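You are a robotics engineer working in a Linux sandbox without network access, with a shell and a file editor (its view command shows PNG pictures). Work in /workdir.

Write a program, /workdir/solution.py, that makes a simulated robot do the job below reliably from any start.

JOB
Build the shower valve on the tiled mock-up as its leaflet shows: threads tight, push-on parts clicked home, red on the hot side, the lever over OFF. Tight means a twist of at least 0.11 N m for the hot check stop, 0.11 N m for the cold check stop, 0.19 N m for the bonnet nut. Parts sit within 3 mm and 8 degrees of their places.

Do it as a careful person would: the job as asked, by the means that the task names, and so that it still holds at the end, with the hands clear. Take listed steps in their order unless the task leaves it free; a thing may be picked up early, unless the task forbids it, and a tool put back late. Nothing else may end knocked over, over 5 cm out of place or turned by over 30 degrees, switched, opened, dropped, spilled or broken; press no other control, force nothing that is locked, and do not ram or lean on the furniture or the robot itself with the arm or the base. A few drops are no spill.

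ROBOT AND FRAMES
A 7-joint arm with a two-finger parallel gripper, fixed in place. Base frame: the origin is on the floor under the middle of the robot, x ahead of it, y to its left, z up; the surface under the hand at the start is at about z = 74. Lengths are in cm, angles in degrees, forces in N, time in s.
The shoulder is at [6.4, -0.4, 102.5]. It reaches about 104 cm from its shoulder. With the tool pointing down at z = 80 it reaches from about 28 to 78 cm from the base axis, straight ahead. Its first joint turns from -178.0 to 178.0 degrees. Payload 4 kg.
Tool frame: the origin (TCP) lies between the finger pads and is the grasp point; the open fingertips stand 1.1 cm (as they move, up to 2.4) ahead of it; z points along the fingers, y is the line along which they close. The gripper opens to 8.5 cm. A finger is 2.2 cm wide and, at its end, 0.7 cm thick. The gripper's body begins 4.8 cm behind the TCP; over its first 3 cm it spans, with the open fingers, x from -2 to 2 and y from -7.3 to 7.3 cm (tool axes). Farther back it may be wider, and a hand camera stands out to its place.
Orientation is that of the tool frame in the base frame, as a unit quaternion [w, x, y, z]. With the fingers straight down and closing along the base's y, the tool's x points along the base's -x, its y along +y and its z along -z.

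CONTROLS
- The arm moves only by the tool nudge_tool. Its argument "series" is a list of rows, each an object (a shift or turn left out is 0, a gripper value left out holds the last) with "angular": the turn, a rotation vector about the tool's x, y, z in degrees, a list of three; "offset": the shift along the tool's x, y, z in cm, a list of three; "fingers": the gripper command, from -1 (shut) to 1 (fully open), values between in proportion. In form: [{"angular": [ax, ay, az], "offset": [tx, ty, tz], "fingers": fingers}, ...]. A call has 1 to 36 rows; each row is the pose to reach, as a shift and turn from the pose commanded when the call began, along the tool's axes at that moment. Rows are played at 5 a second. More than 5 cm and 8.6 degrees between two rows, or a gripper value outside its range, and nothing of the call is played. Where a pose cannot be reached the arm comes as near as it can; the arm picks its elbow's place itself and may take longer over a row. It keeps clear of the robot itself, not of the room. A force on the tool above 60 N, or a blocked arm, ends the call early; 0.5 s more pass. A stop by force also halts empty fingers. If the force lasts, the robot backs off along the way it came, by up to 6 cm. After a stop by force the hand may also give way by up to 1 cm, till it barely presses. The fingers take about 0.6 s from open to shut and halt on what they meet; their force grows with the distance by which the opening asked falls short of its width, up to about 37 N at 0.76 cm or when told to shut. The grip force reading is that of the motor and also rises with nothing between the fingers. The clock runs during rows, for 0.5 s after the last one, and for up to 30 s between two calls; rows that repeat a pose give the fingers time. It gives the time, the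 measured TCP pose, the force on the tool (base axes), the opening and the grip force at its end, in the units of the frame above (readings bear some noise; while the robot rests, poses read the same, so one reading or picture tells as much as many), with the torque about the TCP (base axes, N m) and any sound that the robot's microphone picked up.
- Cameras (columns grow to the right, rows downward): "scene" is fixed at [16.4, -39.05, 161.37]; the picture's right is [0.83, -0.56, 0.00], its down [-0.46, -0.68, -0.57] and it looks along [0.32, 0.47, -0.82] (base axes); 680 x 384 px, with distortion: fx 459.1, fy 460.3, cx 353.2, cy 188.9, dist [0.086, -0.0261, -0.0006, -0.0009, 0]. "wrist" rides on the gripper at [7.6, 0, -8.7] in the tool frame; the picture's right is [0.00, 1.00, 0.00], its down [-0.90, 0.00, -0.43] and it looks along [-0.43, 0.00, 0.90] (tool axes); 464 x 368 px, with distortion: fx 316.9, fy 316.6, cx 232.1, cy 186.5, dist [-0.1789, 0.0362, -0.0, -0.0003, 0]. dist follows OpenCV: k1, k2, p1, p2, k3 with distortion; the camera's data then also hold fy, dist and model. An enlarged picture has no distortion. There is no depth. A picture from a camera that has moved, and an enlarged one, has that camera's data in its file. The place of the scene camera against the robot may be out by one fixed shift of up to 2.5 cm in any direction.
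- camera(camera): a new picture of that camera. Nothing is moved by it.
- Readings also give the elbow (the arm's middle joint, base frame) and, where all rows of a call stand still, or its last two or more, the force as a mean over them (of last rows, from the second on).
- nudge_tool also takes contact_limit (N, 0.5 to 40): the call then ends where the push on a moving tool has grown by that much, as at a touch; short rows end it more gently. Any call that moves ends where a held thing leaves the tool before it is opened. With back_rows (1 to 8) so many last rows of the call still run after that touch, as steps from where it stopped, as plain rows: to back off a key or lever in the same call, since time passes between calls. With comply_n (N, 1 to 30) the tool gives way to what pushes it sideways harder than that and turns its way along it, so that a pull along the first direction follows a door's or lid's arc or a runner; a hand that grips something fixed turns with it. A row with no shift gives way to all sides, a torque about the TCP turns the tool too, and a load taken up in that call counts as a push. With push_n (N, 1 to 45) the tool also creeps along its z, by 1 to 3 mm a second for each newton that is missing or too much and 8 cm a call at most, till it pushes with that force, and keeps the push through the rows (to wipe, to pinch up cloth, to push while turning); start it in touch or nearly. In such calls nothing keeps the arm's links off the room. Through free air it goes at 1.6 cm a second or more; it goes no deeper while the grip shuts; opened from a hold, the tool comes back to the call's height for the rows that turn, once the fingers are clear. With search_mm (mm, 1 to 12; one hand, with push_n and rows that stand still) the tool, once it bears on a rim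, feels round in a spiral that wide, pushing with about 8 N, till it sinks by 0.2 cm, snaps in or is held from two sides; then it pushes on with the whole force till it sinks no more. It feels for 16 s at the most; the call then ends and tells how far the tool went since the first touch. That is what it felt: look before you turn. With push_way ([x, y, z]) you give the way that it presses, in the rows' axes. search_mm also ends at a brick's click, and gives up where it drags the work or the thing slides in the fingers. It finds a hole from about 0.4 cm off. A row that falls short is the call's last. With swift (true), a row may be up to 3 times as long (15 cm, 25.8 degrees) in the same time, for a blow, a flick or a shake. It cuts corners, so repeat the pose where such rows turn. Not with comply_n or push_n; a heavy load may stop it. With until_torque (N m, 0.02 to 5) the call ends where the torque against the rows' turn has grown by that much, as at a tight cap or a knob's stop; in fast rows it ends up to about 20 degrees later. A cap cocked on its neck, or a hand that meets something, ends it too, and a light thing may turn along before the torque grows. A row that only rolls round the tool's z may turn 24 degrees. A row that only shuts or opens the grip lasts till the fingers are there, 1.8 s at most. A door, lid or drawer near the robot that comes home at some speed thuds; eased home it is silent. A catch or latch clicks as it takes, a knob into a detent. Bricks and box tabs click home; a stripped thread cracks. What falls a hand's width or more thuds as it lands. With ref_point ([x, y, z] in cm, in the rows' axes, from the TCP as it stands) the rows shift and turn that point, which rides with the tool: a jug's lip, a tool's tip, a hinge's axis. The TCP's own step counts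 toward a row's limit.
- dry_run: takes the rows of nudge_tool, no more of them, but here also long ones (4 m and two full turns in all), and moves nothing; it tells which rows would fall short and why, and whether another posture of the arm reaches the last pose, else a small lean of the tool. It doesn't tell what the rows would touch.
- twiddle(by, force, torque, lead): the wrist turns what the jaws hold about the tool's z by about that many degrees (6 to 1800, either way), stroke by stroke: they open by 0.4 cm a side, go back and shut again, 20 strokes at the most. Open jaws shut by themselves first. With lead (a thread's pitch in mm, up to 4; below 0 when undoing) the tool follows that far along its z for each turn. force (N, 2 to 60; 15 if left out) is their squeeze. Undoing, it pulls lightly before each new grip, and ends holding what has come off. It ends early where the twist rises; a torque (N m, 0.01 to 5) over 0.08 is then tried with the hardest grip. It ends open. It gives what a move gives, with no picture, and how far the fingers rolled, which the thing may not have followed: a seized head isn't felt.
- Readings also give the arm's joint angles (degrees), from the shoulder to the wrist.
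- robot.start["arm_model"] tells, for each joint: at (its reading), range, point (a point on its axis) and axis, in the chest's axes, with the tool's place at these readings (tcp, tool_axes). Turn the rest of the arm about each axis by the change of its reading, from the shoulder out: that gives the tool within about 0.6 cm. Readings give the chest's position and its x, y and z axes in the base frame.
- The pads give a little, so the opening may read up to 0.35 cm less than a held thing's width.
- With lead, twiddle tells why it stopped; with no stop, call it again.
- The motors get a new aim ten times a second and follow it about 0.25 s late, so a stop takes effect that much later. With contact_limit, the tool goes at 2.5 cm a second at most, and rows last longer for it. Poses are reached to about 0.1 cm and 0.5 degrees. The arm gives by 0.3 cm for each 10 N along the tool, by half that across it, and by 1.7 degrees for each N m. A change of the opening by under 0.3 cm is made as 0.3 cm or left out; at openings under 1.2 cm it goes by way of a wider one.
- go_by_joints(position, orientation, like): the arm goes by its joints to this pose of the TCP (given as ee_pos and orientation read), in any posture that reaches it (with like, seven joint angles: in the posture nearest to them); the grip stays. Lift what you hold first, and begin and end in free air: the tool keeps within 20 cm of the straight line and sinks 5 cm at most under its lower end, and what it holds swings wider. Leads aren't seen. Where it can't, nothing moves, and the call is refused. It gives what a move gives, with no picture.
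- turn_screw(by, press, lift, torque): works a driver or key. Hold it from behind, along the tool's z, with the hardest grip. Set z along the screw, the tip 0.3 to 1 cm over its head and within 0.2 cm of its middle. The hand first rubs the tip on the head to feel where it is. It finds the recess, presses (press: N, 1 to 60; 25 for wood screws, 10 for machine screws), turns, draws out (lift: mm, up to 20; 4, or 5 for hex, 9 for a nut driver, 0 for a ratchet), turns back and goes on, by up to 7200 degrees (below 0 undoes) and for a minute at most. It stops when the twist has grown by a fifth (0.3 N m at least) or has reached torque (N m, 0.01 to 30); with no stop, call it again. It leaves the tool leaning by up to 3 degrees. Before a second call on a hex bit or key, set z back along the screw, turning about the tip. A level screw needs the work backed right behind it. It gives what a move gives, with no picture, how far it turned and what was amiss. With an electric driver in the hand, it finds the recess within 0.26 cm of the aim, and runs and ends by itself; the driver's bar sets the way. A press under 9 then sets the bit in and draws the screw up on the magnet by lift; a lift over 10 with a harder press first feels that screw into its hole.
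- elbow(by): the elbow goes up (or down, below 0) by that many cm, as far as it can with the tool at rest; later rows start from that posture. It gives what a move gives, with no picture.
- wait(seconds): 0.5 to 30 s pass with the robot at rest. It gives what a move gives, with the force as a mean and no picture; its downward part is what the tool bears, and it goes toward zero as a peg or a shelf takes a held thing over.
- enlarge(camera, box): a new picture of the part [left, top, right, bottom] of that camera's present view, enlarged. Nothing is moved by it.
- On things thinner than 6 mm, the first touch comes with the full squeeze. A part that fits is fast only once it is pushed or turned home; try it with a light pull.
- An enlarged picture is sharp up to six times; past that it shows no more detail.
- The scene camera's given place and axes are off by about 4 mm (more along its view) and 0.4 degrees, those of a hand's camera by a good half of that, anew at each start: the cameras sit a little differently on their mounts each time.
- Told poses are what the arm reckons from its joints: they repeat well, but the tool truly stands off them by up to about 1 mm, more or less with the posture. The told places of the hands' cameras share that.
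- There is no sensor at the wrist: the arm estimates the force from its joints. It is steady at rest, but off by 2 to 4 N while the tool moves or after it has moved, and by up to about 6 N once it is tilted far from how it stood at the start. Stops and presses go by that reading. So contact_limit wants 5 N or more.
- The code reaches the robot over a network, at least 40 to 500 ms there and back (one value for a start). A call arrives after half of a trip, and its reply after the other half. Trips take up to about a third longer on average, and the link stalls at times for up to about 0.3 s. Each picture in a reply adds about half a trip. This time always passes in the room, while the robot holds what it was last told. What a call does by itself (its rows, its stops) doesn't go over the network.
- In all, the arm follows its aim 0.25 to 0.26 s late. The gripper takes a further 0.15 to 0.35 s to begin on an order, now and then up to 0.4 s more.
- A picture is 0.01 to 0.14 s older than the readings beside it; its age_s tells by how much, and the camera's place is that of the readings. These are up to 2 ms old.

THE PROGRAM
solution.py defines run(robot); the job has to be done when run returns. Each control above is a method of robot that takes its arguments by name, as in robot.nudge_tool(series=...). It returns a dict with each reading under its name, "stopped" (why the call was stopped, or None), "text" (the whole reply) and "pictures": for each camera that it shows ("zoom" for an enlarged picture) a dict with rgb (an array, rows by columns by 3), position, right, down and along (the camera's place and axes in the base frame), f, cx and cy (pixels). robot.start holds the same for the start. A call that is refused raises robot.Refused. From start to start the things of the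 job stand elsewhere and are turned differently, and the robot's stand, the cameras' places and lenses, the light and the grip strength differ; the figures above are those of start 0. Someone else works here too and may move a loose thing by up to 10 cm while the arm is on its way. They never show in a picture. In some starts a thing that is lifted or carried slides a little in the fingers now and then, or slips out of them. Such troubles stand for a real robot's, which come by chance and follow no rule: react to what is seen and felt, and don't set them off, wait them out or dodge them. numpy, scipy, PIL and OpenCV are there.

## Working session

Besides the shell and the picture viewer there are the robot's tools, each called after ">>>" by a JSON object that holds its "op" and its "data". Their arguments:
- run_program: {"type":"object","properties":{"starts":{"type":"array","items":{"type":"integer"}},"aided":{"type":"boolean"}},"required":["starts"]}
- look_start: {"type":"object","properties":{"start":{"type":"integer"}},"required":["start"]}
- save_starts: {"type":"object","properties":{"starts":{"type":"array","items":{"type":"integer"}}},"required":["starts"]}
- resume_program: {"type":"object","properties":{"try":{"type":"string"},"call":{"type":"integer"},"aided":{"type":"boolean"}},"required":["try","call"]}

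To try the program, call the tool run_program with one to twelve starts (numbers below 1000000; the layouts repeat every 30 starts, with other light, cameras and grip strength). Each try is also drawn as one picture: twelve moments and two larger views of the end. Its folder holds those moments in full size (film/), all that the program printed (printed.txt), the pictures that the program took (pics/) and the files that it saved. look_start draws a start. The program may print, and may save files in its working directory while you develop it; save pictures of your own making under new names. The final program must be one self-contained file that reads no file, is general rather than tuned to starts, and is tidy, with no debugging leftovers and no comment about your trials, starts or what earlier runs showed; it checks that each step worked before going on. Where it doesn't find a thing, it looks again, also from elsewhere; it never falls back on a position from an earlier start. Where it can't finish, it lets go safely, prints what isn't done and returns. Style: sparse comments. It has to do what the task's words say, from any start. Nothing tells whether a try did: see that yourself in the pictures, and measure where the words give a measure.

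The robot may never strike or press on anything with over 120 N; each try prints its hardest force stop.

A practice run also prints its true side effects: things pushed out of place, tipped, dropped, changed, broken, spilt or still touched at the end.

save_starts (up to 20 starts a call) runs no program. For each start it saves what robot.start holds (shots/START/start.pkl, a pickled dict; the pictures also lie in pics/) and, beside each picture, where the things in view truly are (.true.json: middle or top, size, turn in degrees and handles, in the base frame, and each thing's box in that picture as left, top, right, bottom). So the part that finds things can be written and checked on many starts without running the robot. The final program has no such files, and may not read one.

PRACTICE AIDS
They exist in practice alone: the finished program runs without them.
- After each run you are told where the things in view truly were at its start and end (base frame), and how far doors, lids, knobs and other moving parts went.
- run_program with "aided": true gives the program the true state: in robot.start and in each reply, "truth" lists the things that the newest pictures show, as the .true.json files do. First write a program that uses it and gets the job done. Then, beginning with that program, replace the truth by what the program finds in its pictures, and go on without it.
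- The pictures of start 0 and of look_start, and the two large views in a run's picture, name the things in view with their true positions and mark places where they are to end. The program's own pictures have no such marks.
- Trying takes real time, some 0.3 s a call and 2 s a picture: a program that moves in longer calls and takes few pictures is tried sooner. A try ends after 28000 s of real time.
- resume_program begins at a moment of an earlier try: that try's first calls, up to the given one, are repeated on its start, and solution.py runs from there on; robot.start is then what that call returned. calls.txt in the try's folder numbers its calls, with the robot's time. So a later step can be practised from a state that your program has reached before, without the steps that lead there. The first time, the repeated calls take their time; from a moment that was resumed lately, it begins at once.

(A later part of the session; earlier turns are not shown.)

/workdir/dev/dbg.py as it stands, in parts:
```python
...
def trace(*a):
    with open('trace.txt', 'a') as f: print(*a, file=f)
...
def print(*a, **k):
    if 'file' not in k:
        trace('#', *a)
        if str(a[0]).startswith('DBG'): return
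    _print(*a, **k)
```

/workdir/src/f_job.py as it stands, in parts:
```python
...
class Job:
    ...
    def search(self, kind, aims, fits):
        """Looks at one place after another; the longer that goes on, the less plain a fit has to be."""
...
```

>>> {"op": "run_program", "data": {"starts": [31,32,34,36,37,38,42,45], "aided": true}}

```text
start 31: the program ran to its end; ended at 1826 s after 762 calls; force stops 0; side effects: none; picture: runs/025_start31/film.png
truly, at the start (base frame, cm): scald limit ring middle [50.9, -40.6, 74.8], turned 62.0 degrees; chrome sleeve middle [83.9, -28.4, 76.5], turned -55.0 degrees; shower trim plate middle [49.9, 23.8, 75.6], turned -60.0 degrees; hot check stop middle [58.2, -22.0, 75.0], turned -113.0 degrees; cold check stop middle [42.8, -39.7, 75.0], turned 79.0 degrees; mixer cartridge middle [64.7, -31.9, 75.7], turned -125.0 degrees; bonnet nut middle [62.2, -44.2, 75.3], turned 40.0 degrees; handle spline middle [51.0, -24.6, 74.9], turned 107.0 degrees; shower lever middle [76.9, 28.9, 75.8], turned -133.0 degrees; index cap middle [36.2, -11.1, 74.7], turned 112.0 degrees; shower valve leaflet middle [83.4, -0.2, 87.3], turned -86.0 degrees
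truly, at the end (base frame, cm): shower trim plate middle [60.1, -2.1, 81.4], turned -90.0 degrees; mixer cartridge middle [60.0, -2.0, 82.3], turned -51.0 degrees; bonnet nut middle [60.0, -2.0, 81.5], turned 36.0 degrees; handle spline middle [60.0, -2.0, 86.0], turned 175.0 degrees; shower lever middle [76.9, 28.9, 75.8], turned -133.0 degrees; index cap middle [36.2, -11.1, 74.7], turned 112.0 degrees
hot check stop: forced drop
cold check stop: forced drop
mixer cartridge: forced drop
bonnet nut: forced drop
scald limit ring: forced drop
FAILED the scald limit ring was not found
chrome sleeve: forced drop
looking for the chrome sleeve: there is no place to look from
FAILED the chrome sleeve was not found
trim plate: forced drop
handle spline: forced drop
lever: the arm fell short of its aim
backing off: the arm fell short of its aim
lever: the arm fell short of its aim
backing off: the arm fell short of its aim
lever: the arm fell short of its aim
backing off: the arm fell short of its aim
lever: the arm fell short of its aim
backing off: the arm fell short of its aim
lever: the arm fell short of its aim
backing off: the arm fell short of its aim
lever: the arm fell short of its aim
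backing off: the arm fell short of its aim
lever: the arm fell short of its aim
backing off: the arm fell short of its aim
lever: the arm fell short of its aim
backing off: the arm fell short of its aim
lever: the arm fell short of its aim
backing off: the arm fell short of its aim
lever: the arm fell short of its aim
backing off: the arm fell short of its aim
lever: the arm fell short of its aim
backing off: the arm fell short of its aim
lever: the arm fell short of its aim
backing off: the arm fell short of its aim
lever: the arm fell short of its aim
backing off: the arm fell short of its aim
lever: the arm fell short of its aim
backing off: the arm fell short of its aim
FAILED the lever would not go in
Stopped: the lever would not go in. Not done: lever, index cap.

start 32: the program ran to its end; ended at 2113 s after 864 calls; force stops 0; side effects: none; picture: runs/025_start32/film.png
truly, at the start (base frame, cm): scald limit ring middle [73.9, -13.9, 74.8], turned -155.0 degrees; chrome sleeve middle [69.7, -23.6, 76.5], turned 113.0 degrees; shower trim plate middle [51.1, 21.9, 75.6], turned -173.0 degrees; hot check stop middle [44.8, -20.9, 75.0], turned 120.0 degrees; cold check stop middle [68.3, -11.1, 75.0], turned 155.0 degrees; mixer cartridge middle [57.8, -21.1, 75.7], turned 157.0 degrees; bonnet nut middle [47.3, 2.1, 75.3], turned -106.0 degrees; handle spline middle [53.4, -10.3, 74.9], turned -148.0 degrees; shower lever middle [82.8, 32.8, 75.8], turned -155.0 degrees; index cap middle [79.1, -36.2, 74.7], turned 137.0 degrees
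truly, at the end (base frame, cm): chrome sleeve middle [65.0, 2.9, 82.1], turned -170.0 degrees; shower trim plate middle [65.0, 2.8, 81.4], turned -91.0 degrees; shower lever middle [61.8, 3.0, 86.6], turned -90.0 degrees; index cap middle [65.0, 3.0, 88.6], turned -121.0 degrees
hot check stop: forced drop
hot check stop: it is not where it was
cold check stop: forced drop
mixer cartridge: forced drop
bonnet nut: forced drop
scald limit ring: forced drop
chrome sleeve: forced drop
trim plate: forced drop
handle spline: forced drop
lever: forced drop
index cap: forced drop
The valve is built.

start 34: the program ran to its end; ended at 3694 s after 1463 calls; force stops 0; side effects: none; picture: runs/025_start34/film.png
truly, at the start (base frame, cm): scald limit ring middle [71.4, -8.3, 74.8], turned 132.0 degrees; chrome sleeve middle [54.2, -20.7, 76.5], turned -128.0 degrees; shower trim plate middle [57.0, 27.5, 75.6], turned 43.0 degrees; hot check stop middle [46.7, -17.8, 75.0], turned 144.0 degrees; cold check stop middle [65.5, -13.4, 75.0], turned 12.0 degrees; mixer cartridge middle [52.9, -10.9, 75.7], turned -175.0 degrees; bonnet nut middle [63.1, -27.6, 75.3], turned 147.0 degrees; handle spline middle [46.6, -3.4, 74.9], turned 174.0 degrees; shower lever middle [77.5, 25.6, 75.8], turned -134.0 degrees; index cap middle [46.1, -22.8, 74.7], turned 85.0 degrees; shower valve leaflet middle [87.9, -3.8, 87.3], turned -89.0 degrees
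truly, at the end (base frame, cm): chrome sleeve middle [60.0, 8.0, 82.1], turned -158.0 degrees; shower trim plate middle [60.0, 8.0, 81.4], turned -90.0 degrees; shower lever middle [56.8, 8.0, 86.6], turned -90.0 degrees; index cap middle [60.0, 8.0, 88.6], turned -4.0 degrees
hot check stop: forced drop
cold check stop: forced drop
mixer cartridge: forced drop
bonnet nut: forced drop
scald limit ring: forced drop
chrome sleeve: forced drop
chrome sleeve: the hand cannot take it where it lies
chrome sleeve: the hand cannot take it where it lies
chrome sleeve: it is not where it was
trim plate: forced drop
handle spline: forced drop
lever: forced drop
index cap: forced drop
index cap: the part slipped out of the fingers
The valve is built.

start 36: the program ran to its end; ended at 2272 s after 973 calls; force stops 0; side effects: none; picture: runs/025_start36/film.png
truly, at the start (base frame, cm): scald limit ring middle [15.8, -52.0, 74.8], turned -86.0 degrees; chrome sleeve middle [39.7, -61.8, 76.5], turned 113.0 degrees; shower trim plate middle [58.4, -17.0, 75.6], turned 70.0 degrees; hot check stop middle [23.9, -67.9, 75.0], turned 166.0 degrees; cold check stop middle [30.0, -51.7, 75.0], turned 44.0 degrees; mixer cartridge middle [30.1, -29.0, 75.7], turned -27.0 degrees; bonnet nut middle [16.7, -43.4, 75.3], turned 53.0 degrees; handle spline middle [21.8, -37.5, 74.9], turned -177.0 degrees; shower lever middle [82.2, -19.1, 75.8], turned 79.0 degrees; index cap middle [32.0, -47.6, 74.7], turned -92.0 degrees; shower valve leaflet middle [71.1, -56.0, 87.3], turned -136.0 degrees
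truly, at the end (base frame, cm): chrome sleeve middle [51.7, -40.4, 82.1], turned -11.0 degrees; shower trim plate middle [51.7, -40.4, 81.4], turned -134.0 degrees; shower lever middle [49.3, -38.0, 86.6], turned -134.0 degrees; index cap middle [51.7, -40.3, 88.6], turned -148.0 degrees
hot check stop: forced drop
FAILED the hot check stop was not found
cold check stop: forced drop
mixer cartridge: the part slipped out of the fingers
mixer cartridge: forced drop
mixer cartridge: the part slipped out of the fingers
bonnet nut: it is not where it was
bonnet nut: forced drop
scald limit ring: forced drop
chrome sleeve: forced drop
trim plate: forced drop
handle spline: forced drop
lever: forced drop
index cap: forced drop
The valve is built.

start 37: the program ran to its end; ended at 2641 s after 1028 calls; force stops 0; side effects: sv button on the floor; picture: runs/025_start37/film.png
truly, at the start (base frame, cm): scald limit ring middle [34.4, -24.9, 74.8], turned 60.0 degrees; chrome sleeve middle [45.9, -6.9, 76.5], turned 54.0 degrees; shower trim plate middle [43.4, 26.3, 75.6], turned -109.0 degrees; hot check stop middle [72.3, -24.6, 75.0], turned -121.0 degrees; cold check stop middle [73.0, -18.0, 75.0], turned 165.0 degrees; mixer cartridge middle [61.0, -24.1, 75.7], turned 26.0 degrees; bonnet nut middle [47.9, -36.2, 75.3], turned -100.0 degrees; handle spline middle [51.4, -30.3, 74.9], turned 111.0 degrees; shower lever middle [67.6, 20.7, 75.8], turned 18.0 degrees; index cap middle [57.2, -16.8, 74.7], turned 179.0 degrees
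truly, at the end (base frame, cm): chrome sleeve middle [60.1, -2.1, 82.1], turned -159.0 degrees; shower trim plate middle [60.1, -2.1, 81.4], turned -90.0 degrees; shower lever middle [56.8, -2.0, 86.6], turned -90.0 degrees
hot check stop: forced drop
hot check stop: the part slipped out of the fingers
cold check stop: forced drop
mixer cartridge: forced drop
bonnet nut: forced drop
bonnet nut: the part slipped out of the fingers
scald limit ring: forced drop
scald limit ring: it is not where it was
chrome sleeve: forced drop
trim plate: forced drop
trim plate: it is turned by 5 degrees
handle spline: forced drop
lever: forced drop
index cap: forced drop
index cap: it is not where it was
FAILED the index cap was not found
Stopped: the index cap was not found. Not done: index cap.

start 38: the program ran to its end; ended at 2059 s after 823 calls; force stops 0; side effects: none; picture: runs/025_start38/film.png
truly, at the start (base frame, cm): scald limit ring middle [21.1, -59.7, 74.8], turned -95.0 degrees; chrome sleeve middle [34.0, -44.7, 76.5], turned -10.0 degrees; shower trim plate middle [62.0, -10.7, 75.6], turned -100.0 degrees; hot check stop middle [35.9, -71.9, 75.0], turned -34.0 degrees; cold check stop middle [28.4, -60.7, 75.0], turned -88.0 degrees; mixer cartridge middle [40.2, -54.1, 75.7], turned 45.0 degrees; bonnet nut middle [23.8, -39.9, 75.3], turned -9.0 degrees; handle spline middle [52.7, -55.5, 74.9], turned 116.0 degrees; shower lever middle [72.9, -30.0, 75.8], turned -70.0 degrees; index cap middle [35.5, -63.2, 74.7], turned -167.0 degrees
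truly, at the end (base frame, cm): chrome sleeve middle [55.2, -36.7, 82.1], turned 59.0 degrees; shower trim plate middle [55.2, -36.8, 81.4], turned -135.0 degrees; shower lever middle [53.0, -34.3, 86.6], turned -139.0 degrees; index cap middle [55.2, -36.8, 88.6], turned -90.0 degrees
hot check stop: forced drop
cold check stop: forced drop
mixer cartridge: forced drop
bonnet nut: forced drop
scald limit ring: forced drop
chrome sleeve: forced drop
trim plate: forced drop
handle spline: forced drop
lever: the part slipped out of the fingers
lever: forced drop
index cap: forced drop
The valve is built.

start 42: the program ran to its end; ended at 2939 s after 1058 calls; force stops 1, the hardest at 86 N; side effects: sv button on the floor; picture: runs/025_start42/film.png
truly, at the start (base frame, cm): scald limit ring middle [74.5, -8.4, 74.8], turned -167.0 degrees; chrome sleeve middle [62.5, -33.6, 76.5], turned -145.0 degrees; shower trim plate middle [55.7, 27.5, 75.6], turned -117.0 degrees; hot check stop middle [53.0, -26.1, 75.0], turned -96.0 degrees; cold check stop middle [73.7, -20.5, 75.0], turned -42.0 degrees; mixer cartridge middle [55.6, -16.5, 75.7], turned 174.0 degrees; bonnet nut middle [81.3, -20.1, 75.3], turned 85.0 degrees; handle spline middle [44.8, -10.6, 74.9], turned -30.0 degrees; shower lever middle [74.8, 29.5, 75.8], turned -180.0 degrees; index cap middle [46.6, -20.2, 74.7], turned -9.0 degrees
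truly, at the end (base frame, cm): chrome sleeve middle [60.0, 7.9, 82.1], turned 135.0 degrees; shower trim plate middle [60.0, 7.8, 81.4], turned -90.0 degrees; shower lever middle [56.8, 7.9, 86.6], turned -89.0 degrees
hot check stop: forced drop
cold check stop: forced drop
mixer cartridge: forced drop
bonnet nut: forced drop
scald limit ring: forced drop
chrome sleeve: forced drop
chrome sleeve: stopped in row 12: the force on the tool passed its limit at 86 N (the readings are from after the stop); the commanded pose is now the measured one
trim plate: forced drop
handle spline: forced drop
lever: forced drop
lever: the fingers met something on their way down
index cap: forced drop
index cap: the hand cannot take it where it lies
index cap: the hand cannot take it where it lies
FAILED the index cap was not found
Stopped: the index cap was not found. Not done: index cap.

start 45: the program ran to its end; ended at 2778 s after 1044 calls; force stops 0; side effects: none; picture: runs/025_start45/film.png
truly, at the start (base frame, cm): scald limit ring middle [68.8, -9.6, 74.8], turned 97.0 degrees; chrome sleeve middle [48.2, -3.6, 76.5], turned -25.0 degrees; shower trim plate middle [62.4, 28.5, 75.6], turned 53.0 degrees; hot check stop middle [74.9, -29.4, 75.0], turned 25.0 degrees; cold check stop middle [66.9, -35.2, 75.0], turned 164.0 degrees; mixer cartridge middle [61.2, -16.7, 75.7], turned -33.0 degrees; bonnet nut middle [35.3, -16.5, 75.3], turned -173.0 degrees; handle spline middle [72.4, -15.1, 74.9], turned -144.0 degrees; shower lever middle [84.2, 27.8, 75.8], turned 152.0 degrees; index cap middle [50.4, -11.3, 74.7], turned -149.0 degrees
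truly, at the end (base frame, cm): chrome sleeve middle [65.0, 2.9, 82.1], turned 33.0 degrees; shower trim plate middle [65.0, 2.8, 81.4], turned -90.0 degrees; shower lever middle [61.8, 3.0, 86.6], turned -91.0 degrees; index cap middle [65.0, 3.0, 88.6], turned -27.0 degrees
hot check stop: it is not where it was
hot check stop: forced drop
cold check stop: forced drop
mixer cartridge: forced drop
bonnet nut: forced drop
scald limit ring: forced drop
chrome sleeve: forced drop
trim plate: forced drop
handle spline: forced drop
lever: forced drop
index cap: forced drop
The valve is built.
```

```bash
cd /workdir; ls runs | tail -10; for s in 31; do grep -n "^[#*]" runs/025_start$s/trace.txt | sed -n '/== scald/,$p' | cut -c1-210 | grep -v "DBG push\|DBG touch\|DBG foot\|soundness" | head -90; done
```

```text
024_start46
024_start48
025_start31
025_start32
025_start34
025_start36
025_start37
025_start38
025_start42
025_start45
439:# DBG == scald limit ring 925.0
443:* first scald limit ring 0.86/13.7 at [ 50.92 -40.53  74.8 ] tip 0 yaw 0 others [(14,0.85,1,0),(0,0.21,0,-60)] | true ([50.9, -40.6, 74.8], 62.0, 0)
446:* inspect scald limit ring 0.86/26.5 at [ 50.91 -40.53  74.8 ] tip 0 yaw 0 others [] | true ([50.9, -40.6, 74.8], 62.0, 0)
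451:* hover scald limit ring 0.84/38.9 at [ 50.91 -40.55  74.8 ] tip 0 yaw 0 others [(13,0.85,1,0)] | true ([50.9, -40.6, 74.8], 62.0, 0)
458:# DBG forced drop scald limit ring 21 of 26 [52.9 -5.2 90.4]
459:# scald limit ring: forced drop
468:* sight scald limit ring 0.20/-0.3 at [57.3  -8.4  80.85] tip 90 yaw -90 | true ([57.5, -9.2, 76.0], 51.0, 180)
489:* sight scald limit ring 0.26/0.9 at [57.85 -6.97 80.6 ] tip 0 yaw 0 | true ([57.5, -9.2, 76.0], 51.0, 180)
490:* sight scald limit ring 0.16/-1.1 at [59.91  4.59 80.85] tip 90 yaw -89 | true ([57.5, -9.2, 76.0], 51.0, 180)
491:* sight scald limit ring 0.13/-1.6 at [60.07  4.72 82.15] tip 90 yaw -90 | true ([57.5, -9.2, 76.0], 51.0, 180)
506:* sight scald limit ring 0.27/0.9 at [61.29  9.03 75.05] tip 90 yaw 88 | true ([57.5, -9.2, 76.0], 51.0, 180)
510:* sight scald limit ring 0.40/1.7 at [59.52  9.37 75.05] tip 90 yaw 97 | true ([57.5, -9.2, 76.0], 51.0, 180)
513:* first scald limit ring 0.06/-3.2 at [59.62  9.24 75.05] tip 90 yaw 97 others [] | true ([57.5, -9.2, 76.0], 51.0, 180)
518:* sight scald limit ring 0.05/-3.5 at [47.62 28.04 76.7 ] tip 0 yaw 0 | true ([57.5, -9.2, 76.0], 51.0, 180)
526:# FAILED the scald limit ring was not found
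527:# DBG == chrome sleeve 1076.9
531:* first chrome sleeve 0.79/33.1 at [ 83.91 -28.27  76.5 ] tip 0 yaw 0 others [(1,0.24,0,-90),(-4,0.08,0,-90),(-5,0.14,-1,0),(-5,0.11,1,0)] | true ([83.9, -28.4, 76.5], -55.0, 0)
536:* inspect chrome sleeve 0.69/51.9 at [ 83.89 -28.26  76.5 ] tip 0 yaw 0 others [(19,0.38,-1,0)] | true ([83.9, -28.4, 76.5], -55.0, 0)
543:* hover chrome sleeve 0.72/78.7 at [ 83.9  -28.27  76.5 ] tip 0 yaw 0 others [(29,0.84,1,0)] | true ([83.9, -28.4, 76.5], -55.0, 0)
552:# DBG forced drop chrome sleeve 10 of 31 [ 78.7 -21.2  93. ]
553:# chrome sleeve: forced drop
562:* sight chrome sleeve 0.42/9.4 at [ 72.97 -15.99  76.62] tip 90 yaw 4 | true ([81.8, -19.9, 76.9], 3.0, 90)
565:* first chrome sleeve 0.32/4.6 at [ 72.87 -15.82  76.62] tip 90 yaw 6 others [(1,0.25,0,90),(-1,0.19,0,-90),(-4,0.15,1,0),(-5,0.1,0,-90)] | true ([81.8, -19.9, 76.9], 3.0, 90)
570:* inspect chrome sleeve 0.23/1.5 at [ 72.83 -15.82  76.62] tip 90 yaw -175 others [(2,0.23,0,-180),(-5,0.16,0,0),(-12,0.07,1,0),(-13,0.09,0,-150)] | true ([81.8, -19.9, 76.9], 3.0, 90)
572:* sight chrome sleeve 0.40/6.5 at [ 95.6  -23.19  76.62] tip 90 yaw 93 | true ([81.8, -19.9, 76.9], 3.0, 90)
573:# looking for the chrome sleeve: there is no place to look from
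580:* sight chrome sleeve 0.31/2.9 at [ 68.39 -11.34  82.42] tip 90 yaw 0 | true ([81.8, -19.9, 76.9], 3.0, 90)
583:* first chrome sleeve 0.41/6.5 at [ 68.61 -10.45  82.42] tip 90 yaw -90 others [(4,0.3,0,0),(2,0.3,0,-90),(1,0.23,-1,0),(0,0.21,0,0)] | true ([81.8, -19.9, 76.9], 3.0, 90)
587:* inspect chrome sleeve 0.27/4.6 at [ 68.56 -10.46  81.75] tip 90 yaw 90 others [(1,0.23,0,90),(-3,0.19,0,180),(-4,0.17,0,-90),(-6,0.16,0,-180)] | true ([81.8, -19.9, 76.9], 3.0, 90)
589:* sight chrome sleeve 0.31/2.8 at [ 66.07 -11.35  82.42] tip 90 yaw -180 | true ([81.8, -19.9, 76.9], 3.0, 90)
597:* sight chrome sleeve 0.32/3.2 at [68.38  0.53 82.42] tip 90 yaw 0 | true ([81.8, -19.9, 76.9], 3.0, 90)
601:* first chrome sleeve 0.37/7.3 at [68.84  1.12 84.17] tip 92 yaw -0 others [(5,0.33,0,90),(4,0.3,0,0),(3,0.31,0,-90),(-4,0.14,0,90)] | true ([81.8, -19.9, 76.9], 3.0, 90)
605:* inspect chrome sleeve 0.21/-0.9 at [68.56  1.69 80.53] tip 85 yaw 178 others [(-2,0.2,0,0),(-5,0.16,0,-180),(-9,0.14,0,-180),(-9,0.13,0,0)] | true ([81.8, -19.9, 76.9], 3.0, 90)
607:* sight chrome sleeve 0.28/2.0 at [68.37  5.18 82.42] tip 90 yaw -0 | true ([81.8, -19.9, 76.9], 3.0, 90)
608:* sight chrome sleeve 0.25/0.8 at [69.57 12.95 76.62] tip 90 yaw 6 | true ([81.8, -19.9, 76.9], 3.0, 90)
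609:* sight chrome sleeve 0.17/-3.1 at [60.63  1.48 82.3 ] tip 180 yaw 0 | true ([81.8, -19.9, 76.9], 3.0, 90)
615:* sight chrome sleeve 0.30/4.0 at [ 49.65 -12.01  82.42] tip 90 yaw -179 | true ([81.8, -19.9, 76.9], 3.0, 90)
618:* first chrome sleeve 0.28/2.0 at [ 52.23 -10.73  82.42] tip 90 yaw -93 others [(1,0.25,0,180),(-5,0.13,1,0),(-6,0.1,0,-180),(-8,0.1,-1,0)] | true ([81.8, -19.9, 76.9], 3.0, 90)
621:* inspect chrome sleeve 0.23/1.2 at [ 52.25 -10.58  82.42] tip 90 yaw 90 others [(1,0.23,0,90),(-3,0.19,0,-90),(-5,0.16,0,0),(-9,0.12,1,0)] | true ([81.8, -19.9, 76.9], 3.0, 90)
623:* sight chrome sleeve 0.18/-2.0 at [ 49.2  -13.17  82.3 ] tip 0 yaw 0 | true ([81.8, -19.9, 76.9], 3.0, 90)
632:* sight chrome sleeve 0.22/0.3 at [49.15 -5.44 82.42] tip 90 yaw -180 | true ([81.8, -19.9, 76.9], 3.0, 90)
633:* sight chrome sleeve 0.22/-0.2 at [49.51 -0.13 82.42] tip 90 yaw -179 | true ([81.8, -19.9, 76.9], 3.0, 90)
634:* sight chrome sleeve 0.21/-0.3 at [49.35  4.17 82.42] tip 90 yaw -179 | true ([81.8, -19.9, 76.9], 3.0, 90)
635:* sight chrome sleeve 0.11/-4.3 at [48.53 16.22 78.4 ] tip 180 yaw 0 | true ([81.8, -19.9, 76.9], 3.0, 90)
643:* sight chrome sleeve 0.37/4.6 at [68.6   3.2  82.42] tip 90 yaw -1 | true ([81.8, -19.9, 76.9], 3.0, 90)
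646:* first chrome sleeve 0.30/3.1 at [68.81  3.25 82.59] tip 93 yaw -0 others [(1,0.26,0,90),(1,0.24,0,0),(-1,0.19,-1,0),(-4,0.12,-1,0)] | true ([81.8, -19.9, 76.9], 3.0, 90)
650:* inspect chrome sleeve 0.14/-8.4 at [69.03  3.39 82.42] tip 90 yaw -178 others [(-8,0.14,0,-180),(-8,0.13,0,0),(-12,0.1,0,0),(-13,0.1,1,0)] | true ([81.8, -19.9, 76.9], 3.0, 90)
652:* sight chrome sleeve 0.36/4.4 at [68.61  7.83 82.42] tip 90 yaw -0 | true ([81.8, -19.9, 76.9], 3.0, 90)
656:* first chrome sleeve 0.37/4.4 at [68.6   6.58 82.42] tip 90 yaw 90 others [(0,0.21,0,0),(-1,0.19,0,90),(-3,0.17,0,0),(-4,0.13,-1,0)] | true ([81.8, -19.9, 76.9], 3.0, 90)
660:* inspect chrome sleeve 0.29/5.0 at [68.59  6.46 79.13] tip 96 yaw -2 others [(-4,0.17,0,0),(-5,0.17,0,0),(-5,0.17,0,-180),(-8,0.12,0,90)] | true ([81.8, -19.9, 76.9], 3.0, 90)
662:* sight chrome sleeve 0.29/4.1 at [52.33 23.87 79.8 ] tip 0 yaw 0 | true ([81.8, -19.9, 76.9], 3.0, 90)
663:* sight chrome sleeve 0.24/1.4 at [52.78 23.9  78.4 ] tip 0 yaw 0 | true ([81.8, -19.9, 76.9], 3.0, 90)
671:* sight chrome sleeve 0.29/2.6 at [48.79  8.62 82.42] tip 90 yaw -179 | true ([81.8, -19.9, 76.9], 3.0, 90)
672:* sight chrome sleeve 0.25/2.0 at [47.95 24.85 79.8 ] tip 0 yaw 0 | true ([81.8, -19.9, 76.9], 3.0, 90)
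673:* sight chrome sleeve 0.24/1.1 at [47.88 24.97 79.8 ] tip 180 yaw 0 | true ([81.8, -19.9, 76.9], 3.0, 90)
674:* sight chrome sleeve 0.22/-0.2 at [47.48 25.29 78.4 ] tip 0 yaw 0 | true ([81.8, -19.9, 76.9], 3.0, 90)
682:* sight chrome sleeve 0.31/4.3 at [69.17 -7.24 82.42] tip 90 yaw 1 | true ([81.8, -19.9, 76.9], 3.0, 90)
685:* first chrome sleeve 0.36/5.0 at [69.15 -7.14 82.72] tip 97 yaw -2 others [(3,0.27,0,0),(0,0.22,0,90),(-7,0.11,1,0),(-9,0.09,-1,0)] | true ([81.8, -19.9, 76.9], 3.0, 90)
690:* inspect chrome sleeve 0.20/-1.5 at [69.14 -7.47 81.77] tip 98 yaw 0 others [(-9,0.12,0,0),(-11,0.12,-1,0),(-11,0.11,1,0),(-12,0.11,1,0)] | true ([81.8, -19.9, 76.9], 3.0, 90)
692:* sight chrome sleeve 0.16/-1.9 at [ 61.48 -16.7   76.62] tip 90 yaw 86 | true ([81.8, -19.9, 76.9], 3.0, 90)
693:* sight chrome sleeve 0.12/-4.6 at [ 89.62 -26.48  76.62] tip 90 yaw 76 | true ([81.8, -19.9, 76.9], 3.0, 90)
694:* sight chrome sleeve 0.11/-5.3 at [ 80.17 -25.05  76.62] tip 90 yaw 82 | true ([81.8, -19.9, 76.9], 3.0, 90)
705:* sight chrome sleeve 0.41/6.1 at [51.56  3.58 82.42] tip 90 yaw 180 | true ([81.8, -19.9, 76.9], 3.0, 90)
708:* first chrome sleeve 0.30/2.7 at [52.58  1.49 82.42] tip 90 yaw -90 others [(1,0.26,0,90),(1,0.25,0,180),(-4,0.12,1,0),(-5,0.11,-1,0)] | true ([81.8, -19.9, 76.9], 3.0, 90)
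711:* inspect chrome sleeve 0.18/-3.6 at [53.68  2.87 85.71] tip 124 yaw 103 others [(-9,0.11,0,-90),(-9,0.11,0,-180),(-10,0.12,0,90),(-10,0.1,1,0)] | true ([81.8, -19.9, 76.9], 3.0, 90)
713:* sight chrome sleeve 0.31/3.0 at [53.94 -6.13 82.42] tip 90 yaw -0 | true ([81.8, -19.9, 76.9], 3.0, 90)
716:* first chrome sleeve 0.35/3.9 at [52.98 -5.21 82.42] tip 90 yaw 91 others [(3,0.3,0,-90),(2,0.3,0,0),(1,0.25,0,0),(-3,0.15,0,-90)] | true ([81.8, -19.9, 76.9], 3.0, 90)
719:* inspect chrome sleeve 0.31/6.9 at [54.32 -4.82 80.18] tip 83 yaw -179 others [(-2,0.2,0,0),(-4,0.17,0,0),(-7,0.13,1,0),(-8,0.15,0,180)] | true ([81.8, -19.9, 76.9], 3.0, 90)
721:* sight chrome sleeve 0.29/2.2 at [51.59 -0.28 82.42] tip 90 yaw -179 | true ([81.8, -19.9, 76.9], 3.0, 90)
722:* sight chrome sleeve 0.20/-1.1 at [58.91 -7.58 83.72] tip 90 yaw 1 | true ([81.8, -19.9, 76.9], 3.0, 90)
729:* sight chrome sleeve 0.26/1.9 at [71.12 11.78 76.62] tip 90 yaw 1 | true ([81.8, -19.9, 76.9], 3.0, 90)
730:* sight chrome sleeve 0.18/-2.4 at [ 73.3  -13.33  76.5 ] tip 180 yaw 0 | true ([81.8, -19.9, 76.9], 3.0, 90)
731:* sight chrome sleeve 0.17/-2.8 at [60.72  8.62 82.3 ] tip 0 yaw 0 | true ([81.8, -19.9, 76.9], 3.0, 90)
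732:* sight chrome sleeve 0.17/-2.7 at [60.5   7.77 82.3 ] tip 180 yaw 0 | true ([81.8, -19.9, 76.9], 3.0, 90)
741:* sight chrome sleeve 0.35/4.0 at [52.76  6.72 82.42] tip 90 yaw 90 | true ([81.8, -19.9, 76.9], 3.0, 90)
744:* first chrome sleeve 0.33/3.3 at [53.05  6.2  83.05] tip 92 yaw 90 others [(3,0.32,0,90),(3,0.31,0,90),(-5,0.14,1,0),(-5,0.13,-1,0)] | true ([81.8, -19.9, 76.9], 3.0, 90)
747:* inspect chrome sleeve 0.30/7.2 at [54.33  6.17 81.68] tip 88 yaw -180 others [(4,0.26,0,180),(-2,0.2,0,0),(-3,0.17,0,90),(-4,0.16,0,-90)] | true ([81.8, -19.9, 76.9], 3.0, 90)
749:* sight chrome sleeve 0.31/4.8 at [51.52 21.17 78.4 ] tip 0 yaw 0 | true ([81.8, -19.9, 76.9], 3.0, 90)
752:* first chrome sleeve 0.24/0.7 at [54.46 20.98 78.52] tip 90 yaw -36 others [(-3,0.13,0,-30),(-3,0.12,0,-60),(-4,0.1,0,90),(-5,0.14,1,0)] | true ([81.8, -19.9, 76.9], 3.0, 90)
755:* inspect chrome sleeve 0.17/-5.0 at [54.84 22.06 79.29] tip 149 yaw 88 others [(-7,0.15,-1,0),(-8,0.12,0,-30),(-10,0.11,1,0),(-10,0.09,0,150)] | true ([81.8, -19.9, 76.9], 3.0, 90)
757:* sight chrome sleeve 0.30/3.6 at [51.27 21.65 79.8 ] tip 0 yaw 0 | true ([81.8, -19.9, 76.9], 3.0, 90)
758:* sight chrome sleeve 0.29/2.3 at [50.8  11.6  76.62] tip 90 yaw -90 | true ([81.8, -19.9, 76.9], 3.0, 90)
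768:* sight chrome sleeve 0.23/0.3 at [100.09  18.47  76.62] tip 90 yaw -18 | true ([81.8, -19.9, 76.9], 3.0, 90)
775:* sight chrome sleeve 0.28/4.0 at [50.4  24.69 79.8 ] tip 180 yaw 0 | true ([81.8, -19.9, 76.9], 3.0, 90)
776:* sight chrome sleeve 0.27/2.9 at [49.81 24.77 79.8 ] tip 0 yaw 0 | true ([81.8, -19.9, 76.9], 3.0, 90)
777:* sight chrome sleeve 0.27/3.2 at [49.82 24.77 79.8 ] tip 180 yaw 0 | true ([81.8, -19.9, 76.9], 3.0, 90)
778:* sight chrome sleeve 0.24/0.9 at [53.46 38.75 76.62] tip 90 yaw 90 | true ([81.8, -19.9, 76.9], 3.0, 90)
785:* sight chrome sleeve 0.38/6.9 at [48.68 23.47 79.92] tip 90 yaw -163 | true ([81.8, -19.9, 76.9], 3.0, 90)
788:* first chrome sleeve 0.25/1.5 at [48.33 24.03 79.68] tip 120 yaw -169 others [(1,0.24,1,0),(-1,0.21,-1,0),(-1,0.2,1,0),(-1,0.19,0,-30)] | true ([81.8, -19.9, 76.9], 3.0, 90)
789:* sight chrome sleeve 0.23/0.3 at [22.87 -6.76 76.62] tip 90 yaw -174 | true ([81.8, -19.9, 76.9], 3.0, 90)
```

```bash
cd /workdir; grep -A22 "== lever" runs/025_start31/trace.txt | cut -c1-250; echo; grep -B7 -A8 "passed its limit" runs/025_start42/trace.txt | cut -c1-250 | head -24
```

```text
# DBG == lever 1785.2
  1787.0 nudge 1  [59.96, -1.93, 90.44] [75.0, -0.1, -0.1] F [0.9, 0.7, 0.1] w 8.51 j [16, 40, 32, 80, 158, -66, -86] 
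  1791.2 nudge 15  [72.27, 25.4, 92.79] [-10.2, 34.3, -0.1] F [0.8, 2.2, 3.0] w 8.51 j [64, 76, 100, 76, 98, -69, -176] ['out of reach, approached as far as the arm can: row 13 (row 13: joint 7 at its end (1 is at the shoulder); short by 1.1 cm and 3
# lever: the arm fell short of its aim
  1792.5 nudge 4  [72.23, 25.3, 95.13] [-10.2, 34.2, -0.1] F [0.9, 1.0, -0.4] w 8.51 j [62, 78, 108, 74, 94, -76, -176] ['out of reach, approached as far as the arm can: row 3 (row 3: joint 7 at its end (1 is at the shoulder); short by 0.6 cm and 0.0
# backing off: the arm fell short of its aim
  1793.5 nudge 3  [72.23, 25.29, 95.12] [-10.2, 34.2, -0.1] F [1.0, 1.0, -0.3] w 8.51 j [62, 78, 108, 74, 94, -76, -176] ['out of reach, approached as far as the arm can: row 1 (row 1: joint 7 at its end (1 is at the shoulder); short by 2.6 cm and 7.
# lever: the arm fell short of its aim
  1794.7 nudge 4  [72.19, 25.39, 96.11] [-9.9, 34.2, -0.1] F [-0.5, 1.2, 1.6] w 8.51 j [62, 77, 108, 73, 95, -77, -175] ['out of reach, approached as far as the arm can: row 2 (row 2: joint 7 at its end (1 is at the shoulder); short by 1.0 cm and 0.0
# backing off: the arm fell short of its aim
  1795.7 nudge 4  [72.17, 25.43, 96.09] [-9.8, 34.2, -0.1] F [-0.4, 1.8, 1.5] w 8.51 j [62, 77, 108, 74, 95, -77, -175] ['out of reach, approached as far as the arm can: row 1 (row 1: joint 7 at its end (1 is at the shoulder); short by 1.9 cm and 6.0
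# lever: the arm fell short of its aim
  1796.8 nudge 4  [72.08, 25.51, 97.05] [-9.3, 34.2, -0.1] F [0.6, 1.5, 2.0] w 8.51 j [62, 77, 110, 73, 95, -78, -175] ['out of reach, approached as far as the arm can: row 2 (row 2: joint 7 at its end (1 is at the shoulder); short by 1.1 cm and 0.0 
# backing off: the arm fell short of its aim
  1797.8 nudge 4  [72.08, 25.51, 97.04] [-9.3, 34.2, -0.1] F [0.5, 1.6, 2.0] w 8.51 j [62, 77, 110, 73, 95, -78, -175] ['out of reach, approached as far as the arm can: row 1 (row 1: joint 7 at its end (1 is at the shoulder); short by 2.0 cm and 6.0 
# lever: the arm fell short of its aim
  1798.9 nudge 4  [72.02, 25.72, 98.01] [-9.3, 34.2, -0.1] F [1.9, 0.1, 0.8] w 8.51 j [62, 76, 110, 72, 95, -79, -176] ['out of reach, approached as far as the arm can: row 2 (row 2: joint 7 at its end (1 is at the shoulder); short by 1.1 cm and 0.0 
# backing off: the arm fell short of its aim
  1799.9 nudge 4  [72.02, 25.72, 98.0] [-9.3, 34.2, -0.1] F [2.0, 0.0, 0.8] w 8.51 j [62, 76, 110, 72, 95, -79, -176] ['out of reach, approached as far as the arm can: row 1 (row 1: joint 7 at its end (1 is at the shoulder); short by 1.9 cm and 6.0 d
# lever: the arm fell short of its aim
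  1801.0 nudge 4  [71.95, 25.77, 98.9] [-8.8, 34.6, -0.4] F [1.1, 0.3, 0.6] w 8.51 j [62, 76, 111, 71, 95, -80, -175] ['out of reach, approached as far as the arm can: row 2 (row 2: joint 7 at its end (1 is at the shoulder); short by 1.1 cm and 0.0 d
# backing off: the arm fell short of its aim
  1802.0 nudge 4  [71.95, 25.78, 98.89] [-8.8, 34.6, -0.4] F [1.1, 0.2, 0.7] w 8.51 j [62, 76, 111, 72, 95, -80, -175] ['out of reach, approached as far as the arm can: row 1 (row 1: joint 7 at its end (1 is at the shoulder); short by 2.1 cm and 7.0 

# DBG short -0.04 
  1242.5 nudge 1  [59.98, 7.21, 83.4] [90.1, 66.2, -0.0] F [2.1, 0.8, -0.4] w 6.08 j [-29, 66, -14, 76, -49, 77, 139] 
  1244.7 nudge 6  [60.0, 7.22, 89.69] [90.1, 66.2, -0.0] F [2.7, 2.4, -1.9] w 6.08 j [-29, 60, -15, 77, -49, 80, 134] 
  1247.6 nudge 10  [59.99, 8.01, 89.65] [90.2, 0.2, 0.3] F [-1.6, -0.1, 0.0] w 6.08 j [16, 40, 13, 78, -10, 64, 89] 
  1249.2 nudge 1  [59.99, 8.0, 89.66] [90.2, 0.2, 0.3] F [-1.6, -0.1, 0.1] w 3.01 j [16, 40, 13, 78, -10, 64, 89] 
  1250.6 nudge 2  [59.99, 8.0, 89.66] [90.2, 0.2, 0.3] F [-1.4, -0.1, 0.0] w 3.01 j [16, 40, 13, 78, -10, 64, 89] 
  1252.1 nudge 2  [59.95, 7.92, 89.65] [89.8, -0.1, -0.2] F [-1.5, -0.4, 1.1] w 3.01 j [16, 39, 13, 79, -9, 63, 89] 
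  1255.5 nudge 12 {'contact_limit': 7} [60.14, 7.88, 86.94] [89.7, 0.0, -0.5] F [-0.6, 1.0, 0.5] w 3.01 j [15, 41, 13, 81, -10, 59, 89] ['stops so far: 1, the hardest at 86 N', 'stopped in row 12: the force on the tool passed its limit at 86 N (the r
# chrome sleeve: stopped in row 12: the force on the tool passed its limit at 86 N (the readings are from after the stop); the commanded pose is now the measured one
  1257.3 nudge 4  [60.15, 7.85, 90.96] [89.7, 0.0, -0.6] F [-1.5, -1.4, -1.2] w 3.01 j [15, 38, 13, 78, -9, 64, 88] ['stops so far: 1, the hardest at 86 N']
  1259.5 nudge 1  [60.13, 7.87, 90.87] [89.7, 0.0, -0.5] F [-1.4, -1.4, -1.3] w 8.51 j [15, 38, 13, 78, -9, 64, 88] ['stops so far: 1, the hardest at 86 N']
  1263.4 nudge 14  [59.14, 7.9, 91.42] [-0.2, 11.9, 0.1] F [-1.4, -0.3, 0.3] w 8.51 j [32, 33, 36, 94, -24, 48, 11] ['stops so far: 1, the hardest at 86 N']
  1264.8 elbow 0 {'by': 30} [59.14, 7.9, 91.41] [-0.2, 11.9, 0.0] F [-1.7, -0.5, 0.4] w 8.51 j [30, 32, 31, 94, -21, 47, 8] ['out of reach, approached as far as the arm can: row 1', 'stops so far: 1, the hardest at 86 N']
  view 93 inspect chrome sleeve
* first chrome sleeve 0.91/39.1 at [60.02  7.92 82.08] tip 1 yaw -150 others [(38,0.9,1,0)] | true ([60.0, 7.9, 82.1], 135.0, 0)
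  1270.0 nudge 11  [62.37, 3.84, 90.15] [-59.9, -24.1, -0.0] F [-2.3, 0.8, 0.0] w 8.51 j [6, 54, 32, 57, -42, 94, -37] ['stops so far: 1, the hardest at 86 N']
  1272.3 elbow 0 {'by': 30} [62.36, 3.82, 90.15] [-59.8, -24.0, 0.0] F [-1.4, 0.7, -0.6] w 8.51 j [-4, 52, 7, 56, -24, 88, -47] ['out of reach, approached as far as the arm can: row 1', 'stops so far: 1, the hardest at 86 N']
```

```bash
cd /workdir; grep -l "passed its limit" runs/*/trace.txt; grep -h "^ .*passed its limit" runs/0[12]*/trace.txt | cut -c1-140 | head; echo; python3 - <<'E'
import re,glob
for f in sorted(glob.glob('runs/02[2-5]*/trace.txt')):
    L=open(f).read().split('\n'); prev=None; worst=99
    for i,l in enumerate(L):
        m=re.search(r' j \[(.*?)\]',l)
        if m:
            j=list(map(int,m[1].split(',')))
            if j[5]<0 and prev and prev[5]>=0: print(f); print('\n'.join(x[:170] for x in L[i-3:i+2]))
            prev=j
E
```

```text
runs/025_start42/trace.txt
  1255.5 nudge 12 {'contact_limit': 7} [60.14, 7.88, 86.94] [89.7, 0.0, -0.5] F [-0.6, 1.0, 0.5] w 3.01 j [15, 41, 13, 81, -10, 59, 89] ['st

runs/025_start31/trace.txt
  1749.3 nudge 1  [60.44, -26.53, 76.73] [-56.7, -8.1, 0.2] F [-0.7, 2.2, 2.1] w 1.79 j [-28, 61, 1, 58, -6, 68, -26] 
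  1751.1 nudge 4 {'contact_limit': 30} [60.43, -26.54, 79.23] [-56.7, -8.1, 0.2] F [-0.8, 2.5, 2.3] w 1.79 j [-28, 59, 1, 58, -6, 70, -26] 
  1754.2 nudge 11  [61.04, -15.06, 83.66] [8.1, 36.2, 0.0] F [-1.3, -0.7, 2.4] w 1.76 j [-47, 42, -31, 112, 19, 0, 18] 
  1758.0 elbow 0 {'by': 30} [61.89, -15.75, 83.92] [7.2, 37.6, -1.4] F [0.8, 0.3, 1.8] w 1.76 j [-38, 39, -18, 113, 68, -8, -36] ['out of reach, approached as far as the 
  1761.4 nudge 13  [58.64, -3.16, 89.01] [76.0, 82.7, 1.8] F [2.7, 0.4, 0.0] w 1.76 j [-47, 69, -21, 79, 126, -84, -40] 
```

```bash
cd /workdir; f() { grep "^[#*]" runs/025_start$1/trace.txt | sed -n "/== $2/,\$p" | grep -v "DBG push\|DBG touch\|DBG foot\|soundness\|sight.* 0\.[012]" | sed 's/others \[.*\] |/|/' | cut -c1-150 | head -$3; echo; }; f 37 "index cap" 16; f 42 "index cap" 24; f 36 "hot" 14
```

```text
# DBG == index cap 1858.6
* first index cap 0.82/10.4 at [ 55.54 -16.79  74.76] tip 0 yaw 0 | true ([55.6, -16.8, 74.7], 152.0, 0)
* inspect index cap 0.78/19.4 at [ 55.52 -16.79  74.76] tip 0 yaw 0 | true ([55.6, -16.8, 74.7], 152.0, 0)
* hover index cap 0.74/26.9 at [ 55.51 -16.78  74.76] tip 0 yaw 0 | true ([55.6, -16.8, 74.7], 152.0, 0)
# DBG forced drop index cap 13 of 17 [59.8 -3.2 92.6]
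# index cap: forced drop
* sight index cap 0.42/1.8 at [55.43  4.05 80.68] tip 51 yaw -94 | true ([65.9, -64.3, 1.1], 153.0, 90)
* first index cap 0.61/2.7 at [55.53  3.73 80.54] tip 37 yaw -114 | true ([65.9, -64.3, 1.1], 153.0, 90)
* inspect index cap 0.28/1.3 at [55.33  3.33 80.9 ] tip 90 yaw 86 | true ([65.9, -64.3, 1.1], 153.0, 90)
* sight index cap 0.33/1.9 at [52.7  -3.76 82.46] tip 0 yaw 0 | true ([65.9, -64.3, 1.1], 153.0, 90)
* first index cap 0.35/2.0 at [53.21 -3.65 81.74] tip 36 yaw -153 | true ([65.9, -64.3, 1.1], 153.0, 90)
* inspect index cap 0.34/3.6 at [53.38 -2.5  82.8 ] tip 90 yaw -89 | true ([65.9, -64.3, 1.1], 153.0, 90)
* sight index cap 0.33/0.4 at [52.59 -3.11 80.56] tip 180 yaw 0 | true ([65.9, -64.3, 1.1], 153.0, 90)
* first index cap 0.32/1.9 at [52.84 -3.56 81.61] tip 161 yaw -3 | true ([65.9, -64.3, 1.1], 153.0, 90)
* inspect index cap 0.25/0.5 at [52.75 -2.69 80.68] tip 51 yaw -86 | true ([65.9, -64.3, 1.1], 153.0, 90)
* sight index cap 0.38/0.7 at [53.01 -4.84 80.56] tip 180 yaw 0 | true ([65.9, -64.3, 1.1], 153.0, 90)

# DBG == index cap 2213.7
* first index cap 0.80/9.7 at [ 46.58 -20.27  74.76] tip 0 yaw 0 | true ([46.6, -20.2, 74.7], -9.0, 0)
* inspect index cap 0.79/19.4 at [ 46.58 -20.27  74.76] tip 0 yaw 0 | true ([46.6, -20.2, 74.7], -9.0, 0)
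* hover index cap 0.80/29.7 at [ 46.59 -20.27  74.76] tip 0 yaw 0 | true ([46.6, -20.2, 74.7], -9.0, 0)
# DBG forced drop index cap 17 of 22 [59.5  4.5 92.6]
# index cap: forced drop
* sight index cap 0.61/2.9 at [57.28  8.23 84.2 ] tip 90 yaw -92 | true ([15.2, -17.2, 0.9], -172.0, 51)
* first index cap 0.78/3.3 at [56.46  7.91 83.83] tip 98 yaw -86 | true ([15.2, -17.2, 0.9], -172.0, 51)
* inspect index cap 0.17/-1.1 at [56.27  7.94 84.2 ] tip 90 yaw -89 | true ([15.2, -17.2, 0.9], -172.0, 51)
* sight index cap 0.35/0.8 at [55.03  2.14 80.56] tip 180 yaw 0 | true ([15.2, -17.2, 0.9], -172.0, 51)
* first index cap 0.45/0.8 at [54.5   2.35 79.67] tip 163 yaw -77 | true ([15.2, -17.2, 0.9], -172.0, 51)
* inspect index cap 0.22/-0.0 at [54.49  2.45 79.83] tip 168 yaw 170 | true ([15.2, -17.2, 0.9], -172.0, 51)
* sight index cap 0.37/1.4 at [53.14 10.99 80.55] tip 0 yaw 0 | true ([15.2, -17.2, 0.9], -172.0, 51)
* first index cap 0.21/-0.1 at [53.18 11.25 80.55] tip 0 yaw 0 | true ([15.2, -17.2, 0.9], -172.0, 51)
* sight index cap 0.33/0.6 at [61.8   0.48 80.56] tip 180 yaw 0 | true ([15.2, -17.2, 0.9], -172.0, 51)
* first index cap 0.45/0.9 at [62.22  0.24 79.63] tip 155 yaw 124 | true ([15.2, -17.2, 0.9], -172.0, 51)
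* inspect index cap 0.51/3.3 at [61.23 -0.13 79.55] tip 82 yaw -81 | true ([15.2, -17.2, 0.9], -172.0, 51)
* sight index cap 0.30/1.1 at [53.03 11.27 80.9 ] tip 90 yaw -78 | true ([15.2, -17.2, 0.9], -172.0, 51)
* sight index cap 0.33/1.9 at [83.23 -1.17 81.35] tip 0 yaw 0 | true ([15.2, -17.2, 0.9], -172.0, 51)
* first index cap 0.30/1.5 at [83.78 -1.08 81.48] tip 51 yaw 167 | true ([15.2, -17.2, 0.9], -172.0, 51)
* inspect index cap 0.28/2.0 at [83.82 -1.1  81.48] tip 51 yaw 171 | true ([15.2, -17.2, 0.9], -172.0, 51)
* sight index cap 0.38/2.7 at [83.39  6.48 81.48] tip 51 yaw 110 | true ([15.2, -17.2, 0.9], -172.0, 51)
* first index cap 0.32/1.7 at [83.13  6.44 82.03] tip 27 yaw 137 | true ([15.2, -17.2, 0.9], -172.0, 51)
* inspect index cap 0.28/1.8 at [83.1   6.59 81.94] tip 17 yaw -132 | true ([15.2, -17.2, 0.9], -172.0, 51)

# DBG == hot check stop 63.3
* first hot check stop 0.84/13.0 at [ 23.84 -67.87  75.  ] tip 0 yaw 0 | true ([23.9, -67.9, 75.0], 166.0, 0)
* inspect hot check stop 0.77/22.6 at [ 23.83 -67.89  75.  ] tip 0 yaw 0 | true ([23.9, -67.9, 75.0], 166.0, 0)
* hover hot check stop 0.77/35.1 at [ 23.83 -67.87  75.  ] tip 0 yaw 0 | true ([23.9, -67.9, 75.0], 166.0, 0)
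# DBG forced drop hot check stop 21 of 28 [ 47.9 -37.6  84.8]
# hot check stop: forced drop
* sight hot check stop 0.49/5.9 at [ 55.28 -36.31  80.81] tip 180 yaw 0 | true ([46.1, -39.4, 76.2], -22.0, 180)
* first hot check stop 0.40/3.1 at [ 56.43 -36.57  80.86] tip 90 yaw 45 | true ([46.1, -39.4, 76.2], -22.0, 180)
* inspect hot check stop 0.19/-1.2 at [ 56.37 -36.65  80.86] tip 90 yaw 138 | true ([46.1, -39.4, 76.2], -22.0, 180)
* sight hot check stop 0.46/5.2 at [ 47.62 -43.98  80.81] tip 180 yaw 0 | true ([46.1, -39.4, 76.2], -22.0, 180)
* first hot check stop 0.39/3.9 at [ 49.47 -43.56  80.86] tip 90 yaw 140 | true ([46.1, -39.4, 76.2], -22.0, 180)
* inspect hot check stop 0.20/-1.0 at [ 49.46 -43.61  80.86] tip 90 yaw 142 | true ([46.1, -39.4, 76.2], -22.0, 180)
* sight hot check stop 0.42/4.5 at [ 53.51 -37.58  80.86] tip 90 yaw -48 | true ([46.1, -39.4, 76.2], -22.0, 180)
* first hot check stop 0.19/-0.7 at [ 54.38 -37.78  80.71] tip 113 yaw -43 | true ([46.1, -39.4, 76.2], -22.0, 180)
```

```bash
cd /workdir; f() { grep "^[#*]" runs/025_start$1/trace.txt | sed -n "/== $2/,\$p" | grep -v "DBG push\|DBG touch\|DBG foot\|sight\|first\|inspect [a-z ]* 0\.[012]" | sed 's/others \[.*\] |/|/' | cut -c1-170 | head -$3; echo; }; f 34 "chrome" 32; f 38 "lever" 22; grep -h "== " runs/025_start34/trace.txt | tr '\n' ' '
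```

```text
# DBG == chrome sleeve 843.8
* inspect chrome sleeve 0.79/64.2 at [ 54.16 -20.69  76.5 ] tip 0 yaw 0 | true ([54.2, -20.7, 76.5], -128.0, 0)
# DBG soundness 0.76
* hover chrome sleeve 0.79/96.9 at [ 54.16 -20.71  76.5 ] tip 0 yaw 0 | true ([54.2, -20.7, 76.5], -128.0, 0)
# DBG forced drop chrome sleeve 12 of 20 [60.1 -0.5 90.4]
# chrome sleeve: forced drop
* inspect chrome sleeve 0.30/5.6 at [63.05 21.62 78.4 ] tip 108 yaw 90 | true ([43.2, -42.6, 76.6], 132.0, 90)
# DBG soundness 0.17
# DBG soundness 0.16
# DBG soundness 0.08
# DBG soundness 0.14
* inspect chrome sleeve 0.34/9.9 at [68.89 -0.42 79.88] tip 92 yaw -1 | true ([43.2, -42.6, 76.6], 132.0, 90)
# DBG soundness 0.19
# DBG soundness 0.13
# DBG soundness 0.22
* inspect chrome sleeve 0.35/12.0 at [68.72 16.5  80.09] tip 88 yaw 176 | true ([43.2, -42.6, 76.6], 132.0, 90)
# DBG soundness 0.19
# DBG soundness 0.09
* inspect chrome sleeve 0.33/9.0 at [54.09 10.96 80.73] tip 96 yaw -180 | true ([43.2, -42.6, 76.6], 132.0, 90)
# DBG soundness 0.21
# DBG soundness 0.14
# DBG soundness 0.09
# DBG soundness 0.11
* inspect chrome sleeve 0.36/13.4 at [54.34 -0.34 82.42] tip 90 yaw -180 | true ([43.2, -42.6, 76.6], 132.0, 90)
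# DBG soundness 0.22
# DBG soundness 0.09
* inspect chrome sleeve 0.30/8.8 at [50.73 -9.18 76.62] tip 90 yaw 180 | true ([43.2, -42.6, 76.6], 132.0, 90)
# DBG soundness 0.15
* inspect chrome sleeve 0.40/22.9 at [56.86 27.59 75.4 ] tip 169 yaw 166 | true ([43.2, -42.6, 76.6], 132.0, 90)
# DBG soundness 0.34
# DBG soundness 0.22
# chrome sleeve: the hand cannot take it where it lies

# DBG == lever 1256.8
* inspect lever 0.58/41.8 at [ 76.02 -28.91  75.8 ] tip 0 yaw -160 | true ([72.9, -30.0, 75.8], -70.0, 0)
# DBG soundness 0.5
* hover lever 0.60/67.9 at [ 76.02 -28.88  75.8 ] tip 0 yaw -159 | true ([72.9, -30.0, 75.8], -70.0, 0)
# lever: the part slipped out of the fingers
* inspect lever 0.59/43.4 at [ 77.   -29.59  75.8 ] tip 0 yaw -161 | true ([73.9, -30.6, 75.8], -71.0, 0)
# DBG soundness 0.52
* hover lever 0.61/69.6 at [ 77.   -29.57  75.8 ] tip 0 yaw -160 | true ([73.9, -30.6, 75.8], -71.0, 0)
# DBG forced drop lever 8 of 17 [ 72.  -31.8  84.1]
# lever: forced drop
* inspect lever 0.47/23.1 at [ 74.18 -28.21  76.08] tip 90 yaw -164 | true ([71.1, -29.1, 75.5], -164.0, 90)
# DBG soundness 0.39
* inspect lever 0.31/6.2 at [ 65.3  -33.72  78.17] tip 99 yaw 134 | true ([71.1, -29.1, 75.5], -164.0, 90)
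# DBG soundness 0.23
* inspect lever 0.35/10.3 at [ 60.92 -29.19  79.9 ] tip 112 yaw 134 | true ([71.1, -29.1, 75.5], -164.0, 90)
# DBG soundness 0.24
# DBG soundness 0.11
# DBG soundness 0.19
# DBG soundness 0.09
# DBG soundness 0.01
* hover lever 0.44/30.2 at [ 74.21 -28.2   76.08] tip 90 yaw -161 | true ([71.1, -29.1, 75.5], -164.0, 90)
* held lever 0.54/12.4 d [-0.17 -0.02 -0.02] w [-1.2 -1.5 -2.1] 0.55/12.6 d [-0.2  -0.02  0.03] w [-1.4 -1.3 -2.8] at [ 55.19 -36.69  89.9 ] | true ([52.8, -34.3, 89.9], 

# DBG == hot check stop 69.0 # DBG == cold check stop 275.8 # DBG == mixer cartridge 451.5 # DBG == bonnet nut 564.5 # DBG == scald limit ring 752.8 # DBG == chrome sleeve 843.8 # DBG == trim plate 2614.5 # DBG == handle spline 2726.1 # DBG == lever 2826.3 # DBG == index cap 3489.2 
```

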